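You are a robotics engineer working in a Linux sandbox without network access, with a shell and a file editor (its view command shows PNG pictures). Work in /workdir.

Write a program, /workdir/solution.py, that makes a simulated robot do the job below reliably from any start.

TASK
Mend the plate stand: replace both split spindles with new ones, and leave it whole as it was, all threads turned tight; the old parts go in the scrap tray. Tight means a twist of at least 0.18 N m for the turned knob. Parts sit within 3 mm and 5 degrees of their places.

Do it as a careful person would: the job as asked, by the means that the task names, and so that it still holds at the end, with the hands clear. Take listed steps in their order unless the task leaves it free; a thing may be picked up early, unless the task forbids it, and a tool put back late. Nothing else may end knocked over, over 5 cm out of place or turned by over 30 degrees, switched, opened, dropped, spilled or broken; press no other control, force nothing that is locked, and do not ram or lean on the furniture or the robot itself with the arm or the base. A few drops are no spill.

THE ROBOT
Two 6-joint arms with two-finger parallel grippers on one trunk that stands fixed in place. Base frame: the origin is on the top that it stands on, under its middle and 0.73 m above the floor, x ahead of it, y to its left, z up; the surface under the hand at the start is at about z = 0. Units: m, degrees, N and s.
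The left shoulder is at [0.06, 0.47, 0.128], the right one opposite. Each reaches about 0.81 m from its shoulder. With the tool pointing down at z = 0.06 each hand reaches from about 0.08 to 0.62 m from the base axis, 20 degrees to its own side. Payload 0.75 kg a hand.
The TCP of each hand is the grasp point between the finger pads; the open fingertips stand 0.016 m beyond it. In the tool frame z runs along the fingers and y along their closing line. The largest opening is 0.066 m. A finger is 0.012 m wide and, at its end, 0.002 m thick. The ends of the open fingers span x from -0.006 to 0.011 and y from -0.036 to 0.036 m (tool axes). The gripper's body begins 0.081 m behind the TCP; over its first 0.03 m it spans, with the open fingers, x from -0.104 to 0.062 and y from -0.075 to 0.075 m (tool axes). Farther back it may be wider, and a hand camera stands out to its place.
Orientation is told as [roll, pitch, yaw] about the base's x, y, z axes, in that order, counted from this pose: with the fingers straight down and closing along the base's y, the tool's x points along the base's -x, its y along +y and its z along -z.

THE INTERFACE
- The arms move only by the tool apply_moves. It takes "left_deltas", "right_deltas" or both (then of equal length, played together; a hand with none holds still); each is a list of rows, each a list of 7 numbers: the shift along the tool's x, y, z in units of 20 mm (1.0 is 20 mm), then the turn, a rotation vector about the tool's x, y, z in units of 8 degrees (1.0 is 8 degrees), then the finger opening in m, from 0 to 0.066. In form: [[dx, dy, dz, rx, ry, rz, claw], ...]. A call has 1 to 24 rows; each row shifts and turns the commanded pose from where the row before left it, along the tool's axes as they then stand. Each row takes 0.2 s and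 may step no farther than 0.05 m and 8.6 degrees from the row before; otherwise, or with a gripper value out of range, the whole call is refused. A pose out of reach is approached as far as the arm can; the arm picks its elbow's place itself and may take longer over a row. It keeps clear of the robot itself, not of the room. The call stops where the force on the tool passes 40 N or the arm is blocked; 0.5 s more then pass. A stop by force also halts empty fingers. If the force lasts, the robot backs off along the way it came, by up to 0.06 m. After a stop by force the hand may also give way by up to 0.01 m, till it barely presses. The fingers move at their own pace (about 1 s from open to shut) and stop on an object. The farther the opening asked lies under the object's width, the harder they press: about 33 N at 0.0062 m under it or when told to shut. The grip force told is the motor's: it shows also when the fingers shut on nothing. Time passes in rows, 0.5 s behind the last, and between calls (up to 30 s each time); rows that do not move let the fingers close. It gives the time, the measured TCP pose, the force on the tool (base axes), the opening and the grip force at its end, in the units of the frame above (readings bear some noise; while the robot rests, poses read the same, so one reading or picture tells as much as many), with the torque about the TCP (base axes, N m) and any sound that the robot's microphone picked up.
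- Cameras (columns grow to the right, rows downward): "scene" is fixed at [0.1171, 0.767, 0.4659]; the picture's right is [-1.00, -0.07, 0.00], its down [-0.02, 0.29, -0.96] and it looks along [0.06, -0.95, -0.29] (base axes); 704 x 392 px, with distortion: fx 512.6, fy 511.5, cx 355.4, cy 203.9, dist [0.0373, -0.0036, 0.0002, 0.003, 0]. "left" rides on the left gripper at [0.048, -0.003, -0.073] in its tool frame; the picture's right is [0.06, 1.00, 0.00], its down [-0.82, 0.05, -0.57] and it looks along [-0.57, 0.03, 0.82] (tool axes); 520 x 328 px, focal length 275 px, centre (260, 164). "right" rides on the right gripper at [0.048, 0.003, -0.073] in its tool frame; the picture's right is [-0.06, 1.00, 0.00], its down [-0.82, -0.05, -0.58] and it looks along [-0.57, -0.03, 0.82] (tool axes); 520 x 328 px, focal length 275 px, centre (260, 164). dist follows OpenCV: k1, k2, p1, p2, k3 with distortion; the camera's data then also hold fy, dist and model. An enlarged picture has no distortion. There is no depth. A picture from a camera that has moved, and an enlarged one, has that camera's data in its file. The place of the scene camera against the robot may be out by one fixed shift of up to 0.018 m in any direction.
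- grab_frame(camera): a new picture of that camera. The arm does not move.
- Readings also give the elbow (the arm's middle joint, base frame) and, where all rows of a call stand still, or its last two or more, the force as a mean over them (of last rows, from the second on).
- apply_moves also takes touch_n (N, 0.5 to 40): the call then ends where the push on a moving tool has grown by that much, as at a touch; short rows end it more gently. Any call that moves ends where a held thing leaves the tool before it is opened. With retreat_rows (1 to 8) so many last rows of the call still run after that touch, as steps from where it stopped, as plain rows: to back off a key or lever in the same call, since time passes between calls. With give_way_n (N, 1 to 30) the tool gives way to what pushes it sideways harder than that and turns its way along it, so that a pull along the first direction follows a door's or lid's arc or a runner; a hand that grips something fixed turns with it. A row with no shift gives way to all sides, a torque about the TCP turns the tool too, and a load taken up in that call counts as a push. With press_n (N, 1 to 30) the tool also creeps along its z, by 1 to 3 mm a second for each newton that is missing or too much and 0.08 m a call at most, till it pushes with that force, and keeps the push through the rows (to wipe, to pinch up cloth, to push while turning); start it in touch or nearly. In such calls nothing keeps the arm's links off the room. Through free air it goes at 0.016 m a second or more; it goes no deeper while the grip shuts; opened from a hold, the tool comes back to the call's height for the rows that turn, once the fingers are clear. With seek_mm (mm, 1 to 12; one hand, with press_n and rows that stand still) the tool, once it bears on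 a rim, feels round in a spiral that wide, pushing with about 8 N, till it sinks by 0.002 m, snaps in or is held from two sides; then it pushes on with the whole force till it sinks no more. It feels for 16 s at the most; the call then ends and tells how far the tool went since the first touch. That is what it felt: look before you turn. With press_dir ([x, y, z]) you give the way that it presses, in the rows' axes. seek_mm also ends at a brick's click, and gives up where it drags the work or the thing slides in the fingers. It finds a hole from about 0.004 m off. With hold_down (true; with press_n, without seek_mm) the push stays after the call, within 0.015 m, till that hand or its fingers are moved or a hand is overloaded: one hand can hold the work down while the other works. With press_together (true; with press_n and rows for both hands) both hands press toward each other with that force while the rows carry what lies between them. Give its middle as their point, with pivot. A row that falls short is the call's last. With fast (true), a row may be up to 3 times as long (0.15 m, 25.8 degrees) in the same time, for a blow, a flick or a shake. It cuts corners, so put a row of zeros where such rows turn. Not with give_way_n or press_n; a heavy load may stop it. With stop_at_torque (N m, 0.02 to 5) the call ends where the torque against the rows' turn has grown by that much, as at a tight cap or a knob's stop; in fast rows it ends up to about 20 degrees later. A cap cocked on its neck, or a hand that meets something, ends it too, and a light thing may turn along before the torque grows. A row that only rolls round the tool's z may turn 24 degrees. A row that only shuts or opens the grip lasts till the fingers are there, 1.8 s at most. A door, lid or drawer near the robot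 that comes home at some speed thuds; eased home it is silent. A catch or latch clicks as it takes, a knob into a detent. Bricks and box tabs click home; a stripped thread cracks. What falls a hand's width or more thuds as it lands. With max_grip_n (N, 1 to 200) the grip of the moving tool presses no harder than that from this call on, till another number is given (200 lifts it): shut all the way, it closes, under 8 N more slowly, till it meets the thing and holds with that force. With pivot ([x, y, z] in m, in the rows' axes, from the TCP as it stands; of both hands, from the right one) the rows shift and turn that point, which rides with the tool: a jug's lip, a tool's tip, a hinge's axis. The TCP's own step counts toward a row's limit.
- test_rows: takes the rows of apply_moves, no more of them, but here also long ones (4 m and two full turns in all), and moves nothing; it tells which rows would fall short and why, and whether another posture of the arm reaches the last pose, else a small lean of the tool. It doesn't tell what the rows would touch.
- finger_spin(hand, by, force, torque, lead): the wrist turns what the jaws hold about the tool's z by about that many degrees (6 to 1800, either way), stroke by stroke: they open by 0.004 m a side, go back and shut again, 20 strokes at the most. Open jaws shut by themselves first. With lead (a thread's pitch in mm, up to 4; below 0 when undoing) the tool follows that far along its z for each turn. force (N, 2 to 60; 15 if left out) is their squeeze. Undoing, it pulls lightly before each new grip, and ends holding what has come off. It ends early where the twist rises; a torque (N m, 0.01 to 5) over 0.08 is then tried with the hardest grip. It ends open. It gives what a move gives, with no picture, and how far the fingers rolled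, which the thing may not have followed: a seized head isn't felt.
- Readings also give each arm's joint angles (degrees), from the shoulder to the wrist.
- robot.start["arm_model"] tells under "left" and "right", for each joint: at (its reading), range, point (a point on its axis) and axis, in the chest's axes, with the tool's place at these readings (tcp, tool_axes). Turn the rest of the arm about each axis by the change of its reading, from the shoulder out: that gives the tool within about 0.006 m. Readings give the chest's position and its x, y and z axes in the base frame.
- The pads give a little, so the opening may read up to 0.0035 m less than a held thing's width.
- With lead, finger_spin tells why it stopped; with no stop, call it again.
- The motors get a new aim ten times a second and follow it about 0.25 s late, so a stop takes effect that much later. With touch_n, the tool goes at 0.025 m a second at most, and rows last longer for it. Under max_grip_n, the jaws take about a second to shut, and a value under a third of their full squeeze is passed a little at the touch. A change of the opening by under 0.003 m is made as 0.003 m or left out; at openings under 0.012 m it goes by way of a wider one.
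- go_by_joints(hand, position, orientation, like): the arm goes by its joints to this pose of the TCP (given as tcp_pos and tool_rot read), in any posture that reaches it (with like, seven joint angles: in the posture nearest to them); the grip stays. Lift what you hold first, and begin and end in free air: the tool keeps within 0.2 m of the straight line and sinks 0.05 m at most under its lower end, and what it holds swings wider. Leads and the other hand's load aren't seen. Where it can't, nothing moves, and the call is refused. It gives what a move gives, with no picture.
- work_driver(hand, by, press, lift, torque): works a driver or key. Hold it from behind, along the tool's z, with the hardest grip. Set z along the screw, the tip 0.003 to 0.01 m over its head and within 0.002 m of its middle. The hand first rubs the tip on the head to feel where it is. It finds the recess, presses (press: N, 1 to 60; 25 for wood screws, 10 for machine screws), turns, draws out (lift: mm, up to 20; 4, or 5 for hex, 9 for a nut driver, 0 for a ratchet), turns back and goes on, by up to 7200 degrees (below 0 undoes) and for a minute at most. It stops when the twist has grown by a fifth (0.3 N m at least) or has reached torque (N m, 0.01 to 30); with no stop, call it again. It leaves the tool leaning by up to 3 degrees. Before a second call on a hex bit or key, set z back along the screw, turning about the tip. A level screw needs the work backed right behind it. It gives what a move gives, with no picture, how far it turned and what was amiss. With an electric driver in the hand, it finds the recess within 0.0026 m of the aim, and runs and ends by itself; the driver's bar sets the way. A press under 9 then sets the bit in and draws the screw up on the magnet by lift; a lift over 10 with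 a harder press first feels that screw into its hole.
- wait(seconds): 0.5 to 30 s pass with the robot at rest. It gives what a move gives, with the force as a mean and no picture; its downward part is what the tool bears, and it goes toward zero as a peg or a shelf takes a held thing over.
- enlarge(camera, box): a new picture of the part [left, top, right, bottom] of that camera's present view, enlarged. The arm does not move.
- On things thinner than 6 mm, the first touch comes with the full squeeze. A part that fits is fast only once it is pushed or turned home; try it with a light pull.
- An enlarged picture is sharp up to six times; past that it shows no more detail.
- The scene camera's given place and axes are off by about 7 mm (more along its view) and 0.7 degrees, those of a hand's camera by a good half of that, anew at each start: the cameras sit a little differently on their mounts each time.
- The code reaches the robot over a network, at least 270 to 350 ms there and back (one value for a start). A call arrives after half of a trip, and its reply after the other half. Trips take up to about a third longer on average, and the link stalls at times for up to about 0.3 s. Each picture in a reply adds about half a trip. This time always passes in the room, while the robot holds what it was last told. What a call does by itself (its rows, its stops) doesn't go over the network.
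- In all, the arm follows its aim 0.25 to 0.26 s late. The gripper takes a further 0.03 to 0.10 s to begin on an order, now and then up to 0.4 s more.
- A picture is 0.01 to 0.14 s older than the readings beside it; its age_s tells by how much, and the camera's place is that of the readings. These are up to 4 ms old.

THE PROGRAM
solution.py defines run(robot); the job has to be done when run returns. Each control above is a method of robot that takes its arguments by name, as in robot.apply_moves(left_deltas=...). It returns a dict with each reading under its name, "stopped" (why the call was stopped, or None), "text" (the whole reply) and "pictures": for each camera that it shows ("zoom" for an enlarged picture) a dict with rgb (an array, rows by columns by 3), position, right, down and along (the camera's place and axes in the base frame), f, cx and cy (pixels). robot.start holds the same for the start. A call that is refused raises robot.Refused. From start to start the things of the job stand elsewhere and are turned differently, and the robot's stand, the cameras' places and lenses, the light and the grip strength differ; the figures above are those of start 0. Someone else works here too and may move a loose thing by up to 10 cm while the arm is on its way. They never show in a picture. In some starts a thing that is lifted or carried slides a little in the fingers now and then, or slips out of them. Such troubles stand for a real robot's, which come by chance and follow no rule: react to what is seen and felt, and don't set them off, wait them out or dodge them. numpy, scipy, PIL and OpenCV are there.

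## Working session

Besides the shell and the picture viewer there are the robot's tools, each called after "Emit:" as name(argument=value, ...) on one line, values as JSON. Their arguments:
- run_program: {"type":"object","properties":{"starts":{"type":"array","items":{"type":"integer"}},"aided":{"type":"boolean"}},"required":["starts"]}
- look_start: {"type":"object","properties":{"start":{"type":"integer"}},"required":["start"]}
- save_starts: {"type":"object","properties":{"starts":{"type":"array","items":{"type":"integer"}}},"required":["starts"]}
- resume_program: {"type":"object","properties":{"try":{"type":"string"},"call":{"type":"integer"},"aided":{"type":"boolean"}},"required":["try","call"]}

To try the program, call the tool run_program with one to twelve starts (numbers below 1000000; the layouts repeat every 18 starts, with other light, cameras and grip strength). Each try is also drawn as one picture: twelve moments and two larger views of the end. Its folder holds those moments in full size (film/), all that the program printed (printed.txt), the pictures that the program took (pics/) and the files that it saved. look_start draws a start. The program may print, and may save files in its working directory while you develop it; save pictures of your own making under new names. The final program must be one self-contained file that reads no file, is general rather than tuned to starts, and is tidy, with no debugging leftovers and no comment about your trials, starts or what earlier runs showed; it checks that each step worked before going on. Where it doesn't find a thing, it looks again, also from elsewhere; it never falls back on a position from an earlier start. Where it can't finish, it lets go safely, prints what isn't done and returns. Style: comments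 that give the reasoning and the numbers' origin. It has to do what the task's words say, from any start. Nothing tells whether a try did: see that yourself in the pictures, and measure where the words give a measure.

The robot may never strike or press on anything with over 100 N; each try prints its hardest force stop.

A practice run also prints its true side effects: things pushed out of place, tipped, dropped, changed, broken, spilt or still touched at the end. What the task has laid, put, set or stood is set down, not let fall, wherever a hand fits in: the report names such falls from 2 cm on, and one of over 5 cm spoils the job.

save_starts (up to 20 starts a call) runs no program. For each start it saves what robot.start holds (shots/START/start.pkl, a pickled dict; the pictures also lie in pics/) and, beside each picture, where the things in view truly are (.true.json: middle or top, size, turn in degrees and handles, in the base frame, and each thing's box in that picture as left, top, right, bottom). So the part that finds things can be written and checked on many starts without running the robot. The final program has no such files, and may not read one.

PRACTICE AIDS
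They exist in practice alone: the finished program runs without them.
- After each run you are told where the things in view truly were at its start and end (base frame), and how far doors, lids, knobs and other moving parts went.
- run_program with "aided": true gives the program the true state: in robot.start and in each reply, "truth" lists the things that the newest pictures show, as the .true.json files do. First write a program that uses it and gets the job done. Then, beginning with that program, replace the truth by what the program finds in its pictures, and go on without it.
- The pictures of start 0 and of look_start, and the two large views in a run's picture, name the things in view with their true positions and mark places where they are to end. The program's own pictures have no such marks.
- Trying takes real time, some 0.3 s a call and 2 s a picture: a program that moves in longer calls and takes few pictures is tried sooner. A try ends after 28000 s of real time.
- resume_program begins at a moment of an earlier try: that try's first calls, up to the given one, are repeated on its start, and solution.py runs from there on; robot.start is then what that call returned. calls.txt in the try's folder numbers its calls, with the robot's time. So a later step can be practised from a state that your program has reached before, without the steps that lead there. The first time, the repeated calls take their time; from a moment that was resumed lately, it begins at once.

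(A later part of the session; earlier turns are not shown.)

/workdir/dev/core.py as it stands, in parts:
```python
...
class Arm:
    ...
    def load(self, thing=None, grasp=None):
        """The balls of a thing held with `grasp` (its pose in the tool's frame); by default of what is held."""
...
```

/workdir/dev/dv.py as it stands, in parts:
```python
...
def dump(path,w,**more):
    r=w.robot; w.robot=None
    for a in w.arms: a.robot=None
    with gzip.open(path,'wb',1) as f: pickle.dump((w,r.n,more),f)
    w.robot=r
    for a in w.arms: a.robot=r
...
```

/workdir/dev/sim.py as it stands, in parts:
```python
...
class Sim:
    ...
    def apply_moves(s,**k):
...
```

View /workdir/runs/050_start616/pics/000_right.png

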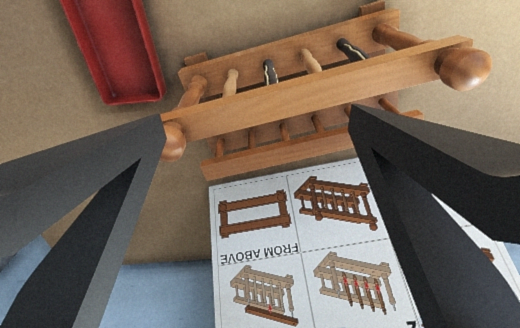

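```bash
cd /workdir; sed -n 1,166p dev/src/d_vision.py; cat > solution.py <<'E'
import pickle
def run(robot):
    out=[robot.start]
    for gap in (0.04,0.02,0,0.066):
        r=robot.apply_moves(left_deltas=[[0]*6+[gap]],right_deltas=[[0]*6+[gap]])
        r=dict(r); print(list(r.get('pictures',{})),r['left_finger_gap'],r['right_finger_gap'],r['left_tcp_pos'],r['time_s'])
        r['pictures']={n:robot.grab_frame(camera=n)['pictures'][n] for n in ('left','right')}
        out.append(r)
    pickle.dump([{k:v for k,v in r.items() if k!='truth'} for r in out],open('pairs.pkl','wb'))
E
```

```text
# ------------------------------------------------------------------ vision

# A finger's outline in the tool's frame (mm; y counts from the pad), measured in the hand's own
# pictures: up the near outer edge, over the tip and down the far inner edge. Then its knuckle.
FINGER = np.array([(16.75, 19.15, -25), (8.16, 1.69, 16.61), (8.16, 0.08, 16.61), (-1.68, 0, 16.45),
                   (-15.55, 3.82, -22)])
KNUCKLE = np.array([(31, 4, -46), (31, 80, -46)])
MOUNT = spread(4, 0.3)                              # how far off a hand's camera sits on its mount
# Relative changes of red, green and blue become one of brightness and two of hue, so that the light
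# does not matter. The woods differ little in hue, so hue counts more.
TONES = np.array([(1 / 3, 3, 0), (1 / 3, -3, 2), (1 / 3, 0, -2)], np.float32)


def finger(points, gap, side):
    return (points * MM + [0, gap / 2, 0]) * [1, side, 1]


class View:
    """One picture, with the frame of the camera that took it."""

    def __init__(self, picture, camera):
        self.camera, self.rgb, self.f = camera, picture["rgb"], picture["f"]
        self.centre = np.array([picture["cx"], picture["cy"]]) - 0.5
        self.size = np.array(self.rgb.shape[1::-1])
        if "dist" in picture:
            def matrix(fy):
                return np.array([[self.f, 0, self.centre[0]], [0, fy, self.centre[1]], [0, 0, 1]])
            self.rgb = cv2.undistort(self.rgb, matrix(picture["fy"]), np.array(picture["dist"]), None, matrix(self.f))
        self.smooth = cv2.GaussianBlur(self.rgb.astype(np.float32), (0, 0), 0.7) + 12
        self.mask = np.zeros(self.rgb.shape[:2], np.uint8)      # the hand's own fingers
        self.balls = np.zeros((0, 4))                           # arms that may stand in the way
        self.T = camera.T

    def pixels(self, points):
        p = (np.asarray(points) - self.T[:3, 3]) @ self.T[:3, :3]
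        return p[..., :2] / np.maximum(p[..., 2:], 1e-3) * self.f + self.centre

    def rays(self, pixels):
        d = (np.asarray(pixels, float) - self.centre) / self.f
        return unit(np.concatenate([d, np.ones_like(d[..., :1])], -1) @ self.T[:3, :3].T)

    def mask_fingers(self, tool, gap):
        for side in (-1, 1):
            blade = self.pixels(apply(tool, finger(FINGER, gap, side)))
            knuckle = self.pixels(apply(tool, finger(KNUCKLE, gap, side)))
            far = blade[4] + 2 * (blade[4] - blade[3])
            for shape in ([*blade[:4], far], [blade[0], *knuckle, [knuckle[1, 0], far[1]], far]):
                cv2.fillPoly(self.mask, [np.clip(shape, -3e4, 3e4).astype(np.int32)], 1)
        self.mask = cv2.dilate(self.mask, np.ones((9, 9)))

    def inside(self, u, border=3):
        return (u > border).all(-1) & (u < self.size - 1 - border).all(-1)

    def visible(self, points, things):
        u = self.pixels(points)
        free = self.inside(u)
        free[free] = self.mask[u[free, 1].astype(int), u[free, 0].astype(int)] == 0
        eye = self.T[:3, 3]
        if len(self.balls):
            d, c = points[free] - eye, self.balls[:, :3] - eye
            t = np.clip(d @ c.T / (d * d).sum(1)[:, None], 0, 1)
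            free[free] = (np.linalg.norm(t[..., None] * d[:, None] - c, axis=2) > self.balls[:, 3]).all(1)
        for thing in things:
            back = inv(thing.T)
            free[free] = ~thing.hides(apply(back, eye), apply(back, points[free]))
        return free

    def edges(self, things, others, step=5):
        """Where the things' edges should show: world points, pixels, normals and the thing's number."""
        self.T, parts = self.camera.T, []
        for number, thing in enumerate(things):
            T = thing.T
            points, tangents = thing.outline(apply(inv(T), self.T[:3, 3]), step / self.f)
            parts.append(np.column_stack([apply(T, points), tangents @ T[:3, :3].T, np.full(len(points), number)]))
        parts = np.vstack(parts)
        parts = parts[self.visible(parts[:, :3], {*things, *others})]
        return self.project(parts[:, :3], parts[:, 3:6]) + (parts[:, 6].astype(int),)

    def project(self, points, tangents):
        u = self.pixels(points)
        return points, u, unit((self.pixels(points + 1e-4 * tangents) - u)[..., ::-1] * 1e4 * [1, -1])

    def steps_across(self, u, n, reach):
        """The steps in tone within `reach` pixels along the normals: offsets, strengths, tone changes."""
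        k, rgb = np.arange(-reach - 2, reach + 3), 0
        for aside in (-1.5, 0, 1.5):
            at = ((u + aside * n[:, ::-1] * [1, -1])[:, None] + k[:, None] * n[:, None]).astype(np.float32)
            rgb += cv2.remap(self.smooth, at[..., 0], at[..., 1], cv2.INTER_LINEAR, borderMode=cv2.BORDER_REPLICATE)
        slope, level = (rgb[:, 2:] - rgb[:, :-2]) / 2, rgb[:, 2:-2]
        changes = [s / level @ TONES for s in (slope[:, :-2], slope[:, 1:-1], slope[:, 2:])]
        a, b, c = np.linalg.norm(changes, axis=-1)
        offsets = k[2:-2] + np.clip(0.5 * (a - c) / np.minimum(a - 2 * b + c, -1e-9), -0.5, 0.5)
        return offsets, np.where((b >= a) & (b > c), b, 0), changes[1]

    def agreement(self, things, others):
        """The things' edge points that should show, and by how much better each lies on a step in the picture
        than 4 pixels beside one. The mean is 0.4 to 0.8 for a right pose, mostly under 0.25 for a wrong one."""
        points, u, n, _ = self.edges(things, others, step=3)
        if len(u) < 8:
            return points, np.zeros(len(u))
        offsets, strength, _ = self.steps_across(u, n, 6)
        strength = strength**2 / (strength**2 + 0.04**2)
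        left, on, right = ((strength * np.exp(-0.5 * (offsets - aside)**2)).max(1) for aside in (-4, 0, 4))
        return points, on - (left + right) / 2

    def sensitivity(self, points, n):
        """Pixels along the normal per small world shift and turn of the points."""
        R = self.T[:3, :3]
        p = (points - self.T[:3, 3]) @ R
        J = (np.column_stack([n, -(n * p[:, :2]).sum(1) / p[:, 2]]) * (self.f / p[:, 2:])) @ R.T
        return np.hstack([J, np.cross(points, J)])

    def edge_maps(self):
        """For eight directions, how much an edge that runs that way stands out near each pixel."""
        tones = np.log(self.smooth) @ TONES
        gx, gy = cv2.Sobel(tones, -1, 1, 0) / 8, cv2.Sobel(tones, -1, 0, 1) / 8
        total, maps = (gx**2 + gy**2).sum(2), []
        for a in np.arange(8) * np.pi / 8:
            share = ((gx * np.cos(a) + gy * np.sin(a))**2).sum(2) / (total + 1e-9)
            m = (share**3 * total / (total + 0.04**2)).astype(np.float32)
            m = cv2.GaussianBlur(cv2.dilate(m, np.ones((3, 3))), (0, 0), 1.5)
            m -= cv2.blur(m, (21, 21))
            m[self.mask > 0] = m[[0, -1]] = m[:, [0, -1]] = 0
            maps.append(m)
        return np.array(maps)

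    def colours(self, u):
        rgb = np.log(self.smooth[u[..., 1].astype(int), u[..., 0].astype(int)])
        return np.stack([rgb[..., 0] - rgb[..., 1], rgb[..., 1] - rgb[..., 2], rgb.mean(-1)], -1)

    def table_colour(self, things, otherwise):
        """The commonest colour where the table in front of the robot should show."""
        spots = np.mgrid[4:43, -40:41, 0:1].reshape(3, -1).T * 0.01
        colours = self.colours(self.pixels(spots[self.visible(spots, things)]) + 0.5)
        if len(colours) < 80:
            return otherwise
        some = colours[::len(colours) // 40]
        alike = np.linalg.norm(some[:, None, :2] - colours[:, :2], axis=2) < 0.05
        return np.median(colours[alike[alike.sum(1).argmax()]], 0)

    def paints(self, u):
        """For pixels, how likely each of the paints is."""
        off = (self.colours(u + 0.5) - self.table)[..., None, :] - PAINTS[:, 0]
        odds = np.exp(-0.5 * ((off / PAINTS[:, 1])**2).sum(-1)) / PAINTS[:, 1].prod(1) + 1e-9
        odds /= odds.sum(-1, keepdims=True)
        odds[..., PAPER] += 0.7 * (odds[..., WOOD] + odds[..., PALE])       # it bears drawings of the stand
        return odds

    def paints_on(self, thing, others):
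        """The paints on what shows of a thing. A spindle that lies down may have gloss or a crack along its
        top, so its flanks count as well."""
        points = apply(thing.T, thing.core)
        points = points[self.visible(points, set(others) - {thing})]
        aside = np.outer((0, -1, 1), np.cross(thing.T[:3, 2], Z)) * 3.5 * MM * thing.thin
        return self.paints(np.clip(self.pixels(points + aside[:, None]), 0, self.size - 1)).max(0)

    def support(self, u, n):
        """Sum of the edge maps over the last axis of pixels and normals."""
        way = np.round(np.arctan2(n[..., 1], n[..., 0]) * 8 / np.pi).astype(int) % 8
        u = np.clip(np.round(u), 0, self.size - 1).astype(int)
        return self.edge_maps[way, u[..., 1], u[..., 0]].sum(-1)
```

Emit:
run_program(starts=[616,602,610,615,619,611,603,607,630,631,632,633], aided=true)

```text
start 616: the program ran to its end; ended at 11 s after 12 calls; force stops 0; side effects: none; picture: runs/053_start616/film.png
truly, at the start (base frame, m): plate stand middle [0.358, -0.033, 0.094], turned -80.0 degrees; top rail middle [0.313, -0.041, 0.166], turned -80.0 degrees; spindle middle [0.142, 0.185, 0.082], turned -112.0 degrees; spindle middle [0.309, -0.017, 0.096], turned -80.0 degrees; spindle middle [0.191, 0.165, 0.082], turned -12.0 degrees; spindle middle [0.326, -0.11, 0.096], turned -80.0 degrees; turned knob middle [0.293, 0.076, 0.193], turned -80.0 degrees; turned knob middle [0.334, -0.157, 0.193], turned -80.0 degrees; split spindle middle [0.301, 0.029, 0.096], turned -80.0 degrees; split spindle middle [0.317, -0.064, 0.096], turned -80.0 degrees; scrap tray top [0.26, -0.255, 0.004], turned -90.0 degrees; spindle block middle [0.166, 0.175, 0.011], turned -112.0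 degrees; scrap tray middle [0.26, -0.255, 0.015], turned -90.0 degrees; plate stand leaflet middle [0.599, 0.036, 0.133], turned -82.0 degrees
truly, at the end (base frame, m): plate stand middle [0.358, -0.033, 0.094], turned -80.0 degrees; top rail middle [0.313, -0.041, 0.166], turned -80.0 degrees; spindle middle [0.142, 0.185, 0.082], turned -112.0 degrees; spindle middle [0.309, -0.017, 0.096], turned -80.0 degrees; spindle middle [0.191, 0.165, 0.082], turned -12.0 degrees; spindle middle [0.326, -0.11, 0.096], turned -80.0 degrees; turned knob middle [0.293, 0.076, 0.193], turned -80.0 degrees; turned knob middle [0.334, -0.157, 0.193], turned -80.0 degrees; split spindle middle [0.301, 0.029, 0.096], turned -80.0 degrees; split spindle middle [0.317, -0.064, 0.096], turned -80.0 degrees; scrap tray top [0.26, -0.255, 0.004], turned -90.0 degrees; spindle block middle [0.166, 0.175, 0.011], turned -112.0 degrees; scrap tray middle [0.26, -0.255, 0.015], turned -90.0 degrees; plate stand leaflet middle [0.599, 0.036, 0.133], turned -82.0 degrees
[] 0.04 0.04 [0.2618, 0.1243, 0.3277] 1.3
[] 0.02 0.02 [0.2613, 0.1253, 0.3278] 4.1
[] 0.0 0.0 [0.2623, 0.1239, 0.3279] 6.7
[] 0.066 0.066 [0.2615, 0.1256, 0.3284] 9.8

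start 602: the program ran to its end; ended at 10 s after 12 calls; force stops 0; side effects: none; picture: runs/053_start602/film.png
truly, at the start (base frame, m): plate stand middle [0.338, -0.038, 0.094], turned -81.0 degrees; top rail middle [0.293, -0.045, 0.166], turned -81.0 degrees; spindle middle [0.122, 0.076, 0.082], turned -118.0 degrees; spindle middle [0.29, -0.022, 0.096], turned -81.0 degrees; spindle middle [0.168, 0.052, 0.082], turned -18.0 degrees; spindle middle [0.304, -0.115, 0.096], turned -81.0 degrees; turned knob middle [0.275, 0.072, 0.193], turned -81.0 degrees; turned knob middle [0.311, -0.161, 0.193], turned -81.0 degrees; split spindle middle [0.282, 0.025, 0.096], turned -81.0 degrees; split spindle middle [0.297, -0.068, 0.096], turned -81.0 degrees; scrap tray top [0.26, -0.255, 0.004], turned -90.0 degrees; scrap tray middle [0.26, -0.255, 0.015], turned -90.0 degrees; plate stand leaflet middle [0.563, -0.13, 0.133], turned -89.0 degrees; spindle block middle [0.145, 0.064, 0.011], turned -118.0 degrees
truly, at the end (base frame, m): plate stand middle [0.338, -0.038, 0.094], turned -81.0 degrees; top rail middle [0.293, -0.045, 0.166], turned -81.0 degrees; spindle middle [0.122, 0.076, 0.082], turned -118.0 degrees; spindle middle [0.29, -0.022, 0.096], turned -81.0 degrees; spindle middle [0.168, 0.052, 0.082], turned -18.0 degrees; spindle middle [0.304, -0.115, 0.096], turned -81.0 degrees; turned knob middle [0.275, 0.072, 0.193], turned -81.0 degrees; turned knob middle [0.311, -0.161, 0.193], turned -81.0 degrees; split spindle middle [0.282, 0.025, 0.096], turned -81.0 degrees; split spindle middle [0.297, -0.068, 0.096], turned -81.0 degrees; scrap tray top [0.26, -0.255, 0.004], turned -90.0 degrees; scrap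 tray middle [0.26, -0.255, 0.015], turned -90.0 degrees; plate stand leaflet middle [0.563, -0.13, 0.133], turned -89.0 degrees; spindle block middle [0.145, 0.064, 0.011], turned -118.0 degrees
[] 0.0402 0.0402 [0.3001, 0.4703, 0.3243] 1.4
[] 0.0199 0.0199 [0.2998, 0.4701, 0.3244] 3.6
[] 0.0 0.0 [0.3001, 0.4703, 0.3244] 6.2
[] 0.0659 0.0655 [0.3, 0.4702, 0.3244] 9.2

start 610: the program ran to its end; ended at 10 s after 12 calls; force stops 0; side effects: none; picture: runs/053_start610/film.png
truly, at the start (base frame, m): plate stand middle [0.203, -0.075, 0.094], turned -93.0 degrees; top rail middle [0.158, -0.072, 0.166], turned -93.0 degrees; spindle middle [0.316, 0.129, 0.082], turned -101.0 degrees; spindle middle [0.159, -0.049, 0.096], turned -93.0 degrees; spindle middle [0.367, 0.119, 0.082], turned -1.0 degrees; spindle middle [0.154, -0.143, 0.096], turned -93.0 degrees; turned knob middle [0.165, 0.046, 0.193], turned -93.0 degrees; turned knob middle [0.151, -0.19, 0.193], turned -93.0 degrees; split spindle middle [0.162, -0.002, 0.096], turned -93.0 degrees; split spindle middle [0.156, -0.096, 0.096], turned -93.0 degrees; scrap tray top [0.388, -0.143, 0.004], turned 28.0 degrees; spindle block middle [0.342, 0.124, 0.011], turned -101.0 degrees; scrap tray middle [0.388, -0.143, 0.015], turned 28.0 degrees; plate stand leaflet middle [0.615, -0.174, 0.133], turned -90.0 degrees
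truly, at the end (base frame, m): plate stand middle [0.203, -0.075, 0.094], turned -93.0 degrees; top rail middle [0.158, -0.072, 0.166], turned -93.0 degrees; spindle middle [0.316, 0.129, 0.082], turned -101.0 degrees; spindle middle [0.159, -0.049, 0.096], turned -93.0 degrees; spindle middle [0.367, 0.119, 0.082], turned -1.0 degrees; spindle middle [0.154, -0.143, 0.096], turned -93.0 degrees; turned knob middle [0.165, 0.046, 0.193], turned -93.0 degrees; turned knob middle [0.151, -0.19, 0.193], turned -93.0 degrees; split spindle middle [0.162, -0.002, 0.096], turned -93.0 degrees; split spindle middle [0.156, -0.096, 0.096], turned -93.0 degrees; scrap tray top [0.388, -0.143, 0.004], turned 28.0 degrees; spindle block middle [0.342, 0.124, 0.011], turned -101.0 degrees; scrap tray middle [0.388, -0.143, 0.015], turned 28.0 degrees; plate stand leaflet middle [0.615, -0.174, 0.133], turned -90.0 degrees
[] 0.0399 0.0399 [0.2749, 0.0904, 0.328] 1.3
[] 0.0201 0.0201 [0.2749, 0.0905, 0.3278] 3.7
[] 0.0 0.0 [0.2749, 0.0906, 0.3276] 6.1
[] 0.066 0.0656 [0.2759, 0.0895, 0.3255] 8.9

start 615: the program ran to its end; ended at 9 s after 12 calls; force stops 0; side effects: none; picture: runs/053_start615/film.png
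truly, at the start (base frame, m): plate stand middle [0.179, -0.099, 0.094], turned -86.0 degrees; top rail middle [0.134, -0.102, 0.166], turned -86.0 degrees; spindle middle [0.229, 0.129, 0.082], turned -77.0 degrees; spindle middle [0.133, -0.079, 0.096], turned -86.0 degrees; spindle middle [0.279, 0.14, 0.082], turned 23.0 degrees; spindle middle [0.139, -0.173, 0.096], turned -86.0 degrees; turned knob middle [0.126, 0.015, 0.193], turned -86.0 degrees; turned knob middle [0.143, -0.22, 0.193], turned -86.0 degrees; split spindle middle [0.129, -0.032, 0.096], turned -86.0 degrees; split spindle middle [0.136, -0.126, 0.096], turned -86.0 degrees; scrap tray top [0.21, -0.305, 0.004], turned -90.0 degrees; plate stand leaflet middle [0.478, -0.163, 0.133], turned -75.0 degrees; scrap tray middle [0.21, -0.305, 0.015], turned -90.0 degrees
truly, at the end (base frame, m): plate stand middle [0.179, -0.099, 0.094], turned -86.0 degrees; top rail middle [0.134, -0.102, 0.166], turned -86.0 degrees; spindle middle [0.229, 0.129, 0.082], turned -77.0 degrees; spindle middle [0.133, -0.079, 0.096], turned -86.0 degrees; spindle middle [0.279, 0.14, 0.082], turned 23.0 degrees; spindle middle [0.139, -0.173, 0.096], turned -86.0 degrees; turned knob middle [0.126, 0.015, 0.193], turned -86.0 degrees; turned knob middle [0.143, -0.22, 0.193], turned -86.0 degrees; split spindle middle [0.129, -0.032, 0.096], turned -86.0 degrees; split spindle middle [0.136, -0.126, 0.096], turned -86.0 degrees; scrap tray top [0.21, -0.305, 0.004], turned -90.0 degrees; plate stand leaflet middle [0.478, -0.163, 0.133], turned -75.0 degrees; scrap tray middle [0.21, -0.305, 0.015], turned -90.0 degrees
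[] 0.04 0.04 [0.3001, 0.47, 0.3236] 1.3
[] 0.02 0.02 [0.2999, 0.47, 0.3237] 3.5
[] 0.0 0.0 [0.2997, 0.47, 0.3238] 5.6
[] 0.0661 0.0661 [0.3, 0.4694, 0.3236] 8.2

start 619: the program ran to its end; ended at 11 s after 12 calls; force stops 0; side effects: none; picture: runs/053_start619/film.png
truly, at the start (base frame, m): plate stand middle [0.311, -0.025, 0.094], turned -89.0 degrees; top rail middle [0.266, -0.026, 0.166], turned -89.0 degrees; spindle middle [0.11, 0.06, 0.082], turned -79.0 degrees; spindle middle [0.265, -0.002, 0.096], turned -89.0 degrees; spindle middle [0.161, 0.07, 0.082], turned 21.0 degrees; spindle middle [0.267, -0.096, 0.096], turned -89.0 degrees; turned knob middle [0.264, 0.092, 0.193], turned -89.0 degrees; turned knob middle [0.267, -0.144, 0.193], turned -89.0 degrees; split spindle middle [0.265, 0.045, 0.096], turned -89.0 degrees; split spindle middle [0.266, -0.049, 0.096], turned -89.0 degrees; scrap tray top [0.26, -0.255, 0.004], turned -90.0 degrees; plate stand leaflet middle [0.515, 0.064, 0.133], turned -86.0 degrees; spindle block middle [0.136, 0.065, 0.011], turned -79.0 degrees; scrap tray middle [0.26, -0.255, 0.015], turned -90.0 degrees
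truly, at the end (base frame, m): plate stand middle [0.311, -0.025, 0.094], turned -89.0 degrees; top rail middle [0.266, -0.026, 0.166], turned -89.0 degrees; spindle middle [0.11, 0.06, 0.082], turned -79.0 degrees; spindle middle [0.265, -0.002, 0.096], turned -89.0 degrees; spindle middle [0.161, 0.07, 0.082], turned 21.0 degrees; spindle middle [0.267, -0.096, 0.096], turned -89.0 degrees; turned knob middle [0.264, 0.092, 0.193], turned -89.0 degrees; turned knob middle [0.267, -0.144, 0.193], turned -89.0 degrees; split spindle middle [0.265, 0.045, 0.096], turned -89.0 degrees; split spindle middle [0.266, -0.049, 0.096], turned -89.0 degrees; scrap tray top [0.26, -0.255, 0.004], turned -90.0 degrees; plate stand leaflet middle [0.515, 0.064, 0.133], turned -86.0 degrees; scrap tray middle [0.26, -0.255, 0.015], turned -90.0 degrees; spindle block middle [0.136, 0.065, 0.011], turned -79.0 degrees
[] 0.04 0.04 [0.2747, 0.0931, 0.3281] 1.1
[] 0.02 0.02 [0.2745, 0.0934, 0.3281] 3.6
[] 0.0 0.0 [0.2742, 0.0938, 0.3282] 6.2
[] 0.066 0.066 [0.2744, 0.0939, 0.3291] 9.8

start 611: the program ran to its end; ended at 10 s after 12 calls; force stops 0; side effects: none; picture: runs/053_start611/film.png
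truly, at the start (base frame, m): plate stand middle [0.209, -0.077, 0.094], turned -82.0 degrees; top rail middle [0.165, -0.083, 0.166], turned -82.0 degrees; spindle middle [0.071, 0.157, 0.082], turned -113.0 degrees; spindle middle [0.161, -0.06, 0.096], turned -82.0 degrees; spindle middle [0.119, 0.136, 0.082], turned -13.0 degrees; spindle middle [0.175, -0.153, 0.096], turned -82.0 degrees; turned knob middle [0.148, 0.034, 0.193], turned -82.0 degrees; turned knob middle [0.181, -0.2, 0.193], turned -82.0 degrees; split spindle middle [0.155, -0.013, 0.096], turned -82.0 degrees; split spindle middle [0.168, -0.106, 0.096], turned -82.0 degrees; scrap tray top [0.16, -0.305, 0.004], turned -90.0 degrees; plate stand leaflet middle [0.463, -0.072, 0.133], turned -99.0 degrees; scrap tray middle [0.16, -0.305, 0.015], turned -90.0 degrees
truly, at the end (base frame, m): plate stand middle [0.209, -0.077, 0.094], turned -82.0 degrees; top rail middle [0.165, -0.083, 0.166], turned -82.0 degrees; spindle middle [0.071, 0.157, 0.082], turned -113.0 degrees; spindle middle [0.161, -0.06, 0.096], turned -82.0 degrees; spindle middle [0.119, 0.136, 0.082], turned -13.0 degrees; spindle middle [0.175, -0.153, 0.096], turned -82.0 degrees; turned knob middle [0.148, 0.034, 0.193], turned -82.0 degrees; turned knob middle [0.181, -0.2, 0.193], turned -82.0 degrees; split spindle middle [0.155, -0.013, 0.096], turned -82.0 degrees; split spindle middle [0.168, -0.106, 0.096], turned -82.0 degrees; scrap tray top [0.16, -0.305, 0.004], turned -90.0 degrees; plate stand leaflet middle [0.463, -0.072, 0.133], turned -99.0 degrees; scrap tray middle [0.16, -0.305, 0.015], turned -90.0 degrees
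[] 0.04 0.04 [0.2997, 0.4693, 0.3242] 1.3
[] 0.02 0.02 [0.3, 0.469, 0.3242] 3.8
[] 0.0 0.0 [0.2997, 0.4691, 0.3242] 6.2
[] 0.066 0.066 [0.2999, 0.4692, 0.3242] 9.1

start 603: the program ran to its end; ended at 11 s after 12 calls; force stops 0; side effects: none; picture: runs/053_start603/film.png
truly, at the start (base frame, m): plate stand middle [0.219, -0.086, 0.094], turned -95.0 degrees; top rail middle [0.174, -0.082, 0.166], turned -95.0 degrees; spindle middle [0.109, 0.107, 0.082], turned -85.0 degrees; spindle middle [0.176, -0.059, 0.096], turned -95.0 degrees; spindle middle [0.161, 0.112, 0.082], turned 15.0 degrees; spindle middle [0.168, -0.153, 0.096], turned -95.0 degrees; turned knob middle [0.183, 0.035, 0.193], turned -95.0 degrees; turned knob middle [0.164, -0.2, 0.193], turned -95.0 degrees; split spindle middle [0.179, -0.012, 0.096], turned -95.0 degrees; split spindle middle [0.172, -0.106, 0.096], turned -95.0 degrees; scrap tray top [0.21, -0.305, 0.004], turned -90.0 degrees; plate stand leaflet middle [0.454, -0.186, 0.133], turned -83.0 degrees; scrap tray middle [0.21, -0.305, 0.015], turned -90.0 degrees
truly, at the end (base frame, m): plate stand middle [0.219, -0.086, 0.094], turned -95.0 degrees; top rail middle [0.174, -0.082, 0.166], turned -95.0 degrees; spindle middle [0.109, 0.107, 0.082], turned -85.0 degrees; spindle middle [0.176, -0.059, 0.096], turned -95.0 degrees; spindle middle [0.161, 0.112, 0.082], turned 15.0 degrees; spindle middle [0.168, -0.153, 0.096], turned -95.0 degrees; turned knob middle [0.183, 0.035, 0.193], turned -95.0 degrees; turned knob middle [0.164, -0.2, 0.193], turned -95.0 degrees; split spindle middle [0.179, -0.012, 0.096], turned -95.0 degrees; split spindle middle [0.172, -0.106, 0.096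], turned -95.0 degrees; scrap tray top [0.21, -0.305, 0.004], turned -90.0 degrees; plate stand leaflet middle [0.454, -0.186, 0.133], turned -83.0 degrees; scrap tray middle [0.21, -0.305, 0.015], turned -90.0 degrees
[] 0.04 0.04 [0.3003, 0.4703, 0.3251] 1.4
[] 0.02 0.02 [0.3003, 0.4703, 0.3252] 3.7
[] 0.0 0.0 [0.3002, 0.4703, 0.3253] 6.3
[] 0.066 0.066 [0.3001, 0.4703, 0.3254] 9.3

start 607: the program ran to its end; ended at 11 s after 12 calls; force stops 0; side effects: none; picture: runs/053_start607/film.png
truly, at the start (base frame, m): plate stand middle [0.24, -0.037, 0.094], turned -99.0 degrees; top rail middle [0.196, -0.031, 0.166], turned -99.0 degrees; spindle middle [0.212, 0.169, 0.082], turned -62.0 degrees; spindle middle [0.2, -0.007, 0.096], turned -99.0 degrees; spindle middle [0.258, 0.193, 0.082], turned 38.0 degrees; spindle middle [0.185, -0.1, 0.096], turned -99.0 degrees; turned knob middle [0.214, 0.086, 0.193], turned -99.0 degrees; turned knob middle [0.178, -0.147, 0.193], turned -99.0 degrees; split spindle middle [0.207, 0.039, 0.096], turned -99.0 degrees; split spindle middle [0.192, -0.054, 0.096], turned -99.0 degrees; spindle block middle [0.235, 0.181, 0.011], turned -62.0 degrees; plate stand leaflet middle [0.51, -0.055, 0.133], turned -77.0 degrees; scrap tray middle [0.26, -0.255, 0.015], turned -90.0 degrees
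truly, at the end (base frame, m): plate stand middle [0.24, -0.037, 0.094], turned -99.0 degrees; top rail middle [0.196, -0.031, 0.166], turned -99.0 degrees; spindle middle [0.212, 0.169, 0.082], turned -62.0 degrees; spindle middle [0.2, -0.007, 0.096], turned -99.0 degrees; spindle middle [0.258, 0.193, 0.082], turned 38.0 degrees; spindle middle [0.185, -0.1, 0.096], turned -99.0 degrees; turned knob middle [0.214, 0.086, 0.193], turned -99.0 degrees; turned knob middle [0.178, -0.147, 0.193], turned -99.0 degrees; split spindle middle [0.207, 0.039, 0.096], turned -99.0 degrees; split spindle middle [0.192, -0.054, 0.096], turned -99.0 degrees; spindle block middle [0.235, 0.181, 0.011], turned -62.0 degrees; plate stand leaflet middle [0.51, -0.055, 0.133], turned -77.0 degrees; scrap tray middle [0.26, -0.255, 0.015], turned -90.0 degrees
[] 0.04 0.04 [0.2601, 0.1289, 0.3268] 1.3
[] 0.02 0.02 [0.2596, 0.1298, 0.3268] 4.0
[] 0.0 0.0 [0.26, 0.1295, 0.3269] 6.5
[] 0.066 0.066 [0.2601, 0.1298, 0.3265] 9.9

start 630: the program ran to its end; ended at 10 s after 12 calls; force stops 0; side effects: none; picture: runs/053_start630/film.png
truly, at the start (base frame, m): plate stand middle [0.367, -0.047, 0.094], turned -90.0 degrees; top rail middle [0.322, -0.047, 0.166], turned -90.0 degrees; spindle middle [0.107, 0.15, 0.082], turned -118.0 degrees; spindle middle [0.322, -0.024, 0.096], turned -90.0 degrees; spindle middle [0.153, 0.126, 0.082], turned -18.0 degrees; spindle middle [0.322, -0.118, 0.096], turned -90.0 degrees; turned knob middle [0.322, 0.071, 0.193], turned -90.0 degrees; turned knob middle [0.322, -0.165, 0.193], turned -90.0 degrees; split spindle middle [0.322, 0.023, 0.096], turned -90.0 degrees; split spindle middle [0.322, -0.071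, 0.096], turned -90.0 degrees; scrap tray top [0.26, -0.255, 0.004], turned -90.0 degrees; spindle block middle [0.13, 0.138, 0.011], turned -118.0 degrees; scrap tray middle [0.26, -0.255, 0.015], turned -90.0 degrees; plate stand leaflet middle [0.577, 0.017, 0.133], turned -93.0 degrees
truly, at the end (base frame, m): plate stand middle [0.367, -0.047, 0.094], turned -90.0 degrees; top rail middle [0.322, -0.047, 0.166], turned -90.0 degrees; spindle middle [0.107, 0.15, 0.082], turned -118.0 degrees; spindle middle [0.322, -0.024, 0.096], turned -90.0 degrees; spindle middle [0.153, 0.126, 0.082], turned -18.0 degrees; spindle middle [0.322, -0.118, 0.096], turned -90.0 degrees; turned knob middle [0.322, 0.071, 0.193], turned -90.0 degrees; turned knob middle [0.322, -0.165, 0.193], turned -90.0 degrees; split spindle middle [0.322, 0.023, 0.096], turned -90.0 degrees; split spindle middle [0.322, -0.071, 0.096], turned -90.0 degrees; scrap tray top [0.26, -0.255, 0.004], turned -90.0 degrees; spindle block middle [0.13, 0.138, 0.011], turned -118.0 degrees; scrap tray middle [0.26, -0.255, 0.015], turned -90.0 degrees; plate stand leaflet middle [0.577, 0.017, 0.133], turned -93.0 degrees
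[] 0.0402 0.0402 [0.2734, 0.0944, 0.3269] 1.3
[] 0.0199 0.0199 [0.2729, 0.0963, 0.3269] 3.5
[] 0.0 0.0 [0.2743, 0.0941, 0.327] 5.9
[] 0.0659 0.0659 [0.2743, 0.0937, 0.3253] 8.9

start 631: the program ran to its end; ended at 11 s after 12 calls; force stops 0; side effects: none; picture: runs/053_start631/film.png
truly, at the start (base frame, m): plate stand middle [0.205, -0.039, 0.094], turned -61.0 degrees; top rail middle [0.165, -0.06, 0.166], turned -61.0 degrees; spindle middle [0.231, 0.182, 0.082], turned -87.0 degrees; spindle middle [0.154, -0.04, 0.096], turned -61.0 degrees; spindle middle [0.283, 0.185, 0.082], turned 13.0 degrees; spindle middle [0.2, -0.122, 0.096], turned -61.0 degrees; turned knob middle [0.108, 0.043, 0.193], turned -61.0 degrees; turned knob middle [0.223, -0.164, 0.193], turned -61.0 degrees; split spindle middle [0.131, 0.001, 0.096], turned -61.0 degrees; split spindle middle [0.177, -0.081, 0.096], turned -61.0 degrees; scrap tray top [0.16, -0.255, 0.004], turned -90.0 degrees; spindle block middle [0.257, 0.184, 0.011], turned -87.0 degrees; plate stand leaflet middle [0.501, -0.003, 0.133], turned -98.0 degrees; scrap tray middle [0.16, -0.255, 0.015], turned -90.0 degrees
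truly, at the end (base frame, m): plate stand middle [0.205, -0.039, 0.094], turned -61.0 degrees; top rail middle [0.165, -0.06, 0.166], turned -61.0 degrees; spindle middle [0.231, 0.182, 0.082], turned -87.0 degrees; spindle middle [0.154, -0.04, 0.096], turned -61.0 degrees; spindle middle [0.283, 0.185, 0.082], turned 13.0 degrees; spindle middle [0.2, -0.122, 0.096], turned -61.0 degrees; turned knob middle [0.108, 0.043, 0.193], turned -61.0 degrees; turned knob middle [0.223, -0.164, 0.193], turned -61.0 degrees; split spindle middle [0.131, 0.001, 0.096], turned -61.0 degrees; split spindle middle [0.177, -0.081, 0.096], turned -61.0 degrees; scrap tray top [0.16, -0.255, 0.004], turned -90.0 degrees; spindle block middle [0.257, 0.184, 0.011], turned -87.0 degrees; plate stand leaflet middle [0.501, -0.003, 0.133], turned -98.0 degrees; scrap tray middle [0.16, -0.255, 0.015], turned -90.0 degrees
[] 0.04 0.04 [0.2724, 0.0988, 0.3274] 1.4
[] 0.0202 0.0202 [0.2731, 0.098, 0.3271] 3.8
[] 0.0 0.0 [0.2726, 0.0988, 0.3271] 6.4
[] 0.0659 0.0659 [0.2727, 0.0997, 0.3288] 9.3

start 632: the program ran to its end; ended at 10 s after 12 calls; force stops 0; side effects: none; picture: runs/053_start632/film.png
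truly, at the start (base frame, m): plate stand middle [0.256, -0.042, 0.094], turned -100.0 degrees; top rail middle [0.212, -0.034, 0.166], turned -100.0 degrees; spindle middle [0.001, 0.142, 0.082], turned -81.0 degrees; spindle middle [0.216, -0.011, 0.096], turned -100.0 degrees; spindle middle [0.052, 0.149, 0.082], turned 19.0 degrees; spindle middle [0.2, -0.104, 0.096], turned -100.0 degrees; turned knob middle [0.232, 0.082, 0.193], turned -100.0 degrees; turned knob middle [0.192, -0.151, 0.193], turned -100.0 degrees; split spindle middle [0.224, 0.035, 0.096], turned -100.0 degrees; split spindle middle [0.208, -0.057, 0.096], turned -100.0 degrees; scrap tray top [0.16, -0.255, 0.004], turned -90.0 degrees; plate stand leaflet middle [0.485, -0.08, 0.133], turned -88.0 degrees; scrap tray middle [0.16, -0.255, 0.015], turned -90.0 degrees; spindle block middle [0.027, 0.145, 0.011], turned -81.0 degrees
truly, at the end (base frame, m): plate stand middle [0.256, -0.042, 0.094], turned -100.0 degrees; top rail middle [0.212, -0.034, 0.166], turned -100.0 degrees; spindle middle [0.001, 0.142, 0.082], turned -81.0 degrees; spindle middle [0.216, -0.011, 0.096], turned -100.0 degrees; spindle middle [0.052, 0.149, 0.082], turned 19.0 degrees; spindle middle [0.2, -0.104, 0.096], turned -100.0 degrees; turned knob middle [0.232, 0.082, 0.193], turned -100.0 degrees; turned knob middle [0.192, -0.151, 0.193], turned -100.0 degrees; split spindle middle [0.224, 0.035, 0.096], turned -100.0 degrees; split spindle middle [0.208, -0.057, 0.096], turned -100.0 degrees; scrap tray top [0.16, -0.255, 0.004], turned -90.0 degrees; plate stand leaflet middle [0.485, -0.08, 0.133], turned -88.0 degrees; scrap tray middle [0.16, -0.255, 0.015], turned -90.0 degrees; spindle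 block middle [0.027, 0.145, 0.011], turned -81.0 degrees
[] 0.04 0.04 [0.2601, 0.1275, 0.3271] 1.1
[] 0.02 0.02 [0.2603, 0.1279, 0.3271] 3.5
[] 0.0 0.0 [0.2607, 0.1273, 0.3271] 5.7
[] 0.0661 0.0655 [0.2608, 0.1267, 0.3273] 8.8

start 633: the program ran to its end; ended at 10 s after 12 calls; force stops 0; side effects: none; picture: runs/053_start633/film.png
truly, at the start (base frame, m): plate stand middle [0.179, -0.099, 0.094], turned -86.0 degrees; top rail middle [0.134, -0.102, 0.166], turned -86.0 degrees; spindle middle [0.229, 0.129, 0.082], turned -77.0 degrees; spindle middle [0.133, -0.079, 0.096], turned -86.0 degrees; spindle middle [0.279, 0.14, 0.082], turned 23.0 degrees; spindle middle [0.139, -0.173, 0.096], turned -86.0 degrees; turned knob middle [0.126, 0.015, 0.193], turned -86.0 degrees; turned knob middle [0.143, -0.22, 0.193], turned -86.0 degrees; split spindle middle [0.129, -0.032, 0.096], turned -86.0 degrees; split spindle middle [0.136, -0.126, 0.096], turned -86.0 degrees; plate stand leaflet middle [0.478, -0.163, 0.133], turned -75.0 degrees; scrap tray middle [0.21, -0.305, 0.015], turned -90.0 degrees
truly, at the end (base frame, m): plate stand middle [0.179, -0.099, 0.094], turned -86.0 degrees; top rail middle [0.134, -0.102, 0.166], turned -86.0 degrees; spindle middle [0.229, 0.129, 0.082], turned -77.0 degrees; spindle middle [0.133, -0.079, 0.096], turned -86.0 degrees; spindle middle [0.279, 0.14, 0.082], turned 23.0 degrees; spindle middle [0.139, -0.173, 0.096], turned -86.0 degrees; turned knob middle [0.126, 0.015, 0.193], turned -86.0 degrees; turned knob middle [0.143, -0.22, 0.193], turned -86.0 degrees; split spindle middle [0.129, -0.032, 0.096], turned -86.0 degrees; split spindle middle [0.136, -0.126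, 0.096], turned -86.0 degrees; plate stand leaflet middle [0.478, -0.163, 0.133], turned -75.0 degrees; scrap tray middle [0.21, -0.305, 0.015], turned -90.0 degrees
[] 0.04 0.04 [0.3, 0.4703, 0.3241] 1.4
[] 0.0202 0.0202 [0.2999, 0.4703, 0.3241] 4.0
[] 0.0 0.0 [0.2998, 0.4705, 0.3243] 6.2
[] 0.0659 0.0659 [0.2999, 0.4704, 0.3243] 8.9
```

```bash
cd /workdir/dev; cat > t71.py <<'E'
import pickle,glob,numpy as np,cv2
rows=[]
for s,h in((616,'right'),(616,'left'),(602,'left'),(610,'left')):
    P=pickle.load(open(f'/workdir/runs/053_start{s}/pairs.pkl','rb'))
    a,b=P[0]['pictures'][h]['rgb'],P[3]['pictures'][h]['rgb']
    la,lb=[np.log(cv2.GaussianBlur(x.astype(np.float32),(0,0),1)+12) for x in(a,b)]
    T=np.array([(1/3,3,0),(1/3,-3,2),(1/3,0,-2)],np.float32)
    d=np.linalg.norm((la-lb)@T,axis=2)
    rows.append(np.hstack([a,b,np.repeat(np.clip(d*255/.8,0,255).astype(np.uint8)[...,None],3,2)]))
cv2.imwrite('/workdir/pics/s.jpg',np.vstack(rows)[...,::-1])
E
python3 t71.py
```

```text
(no output)
```

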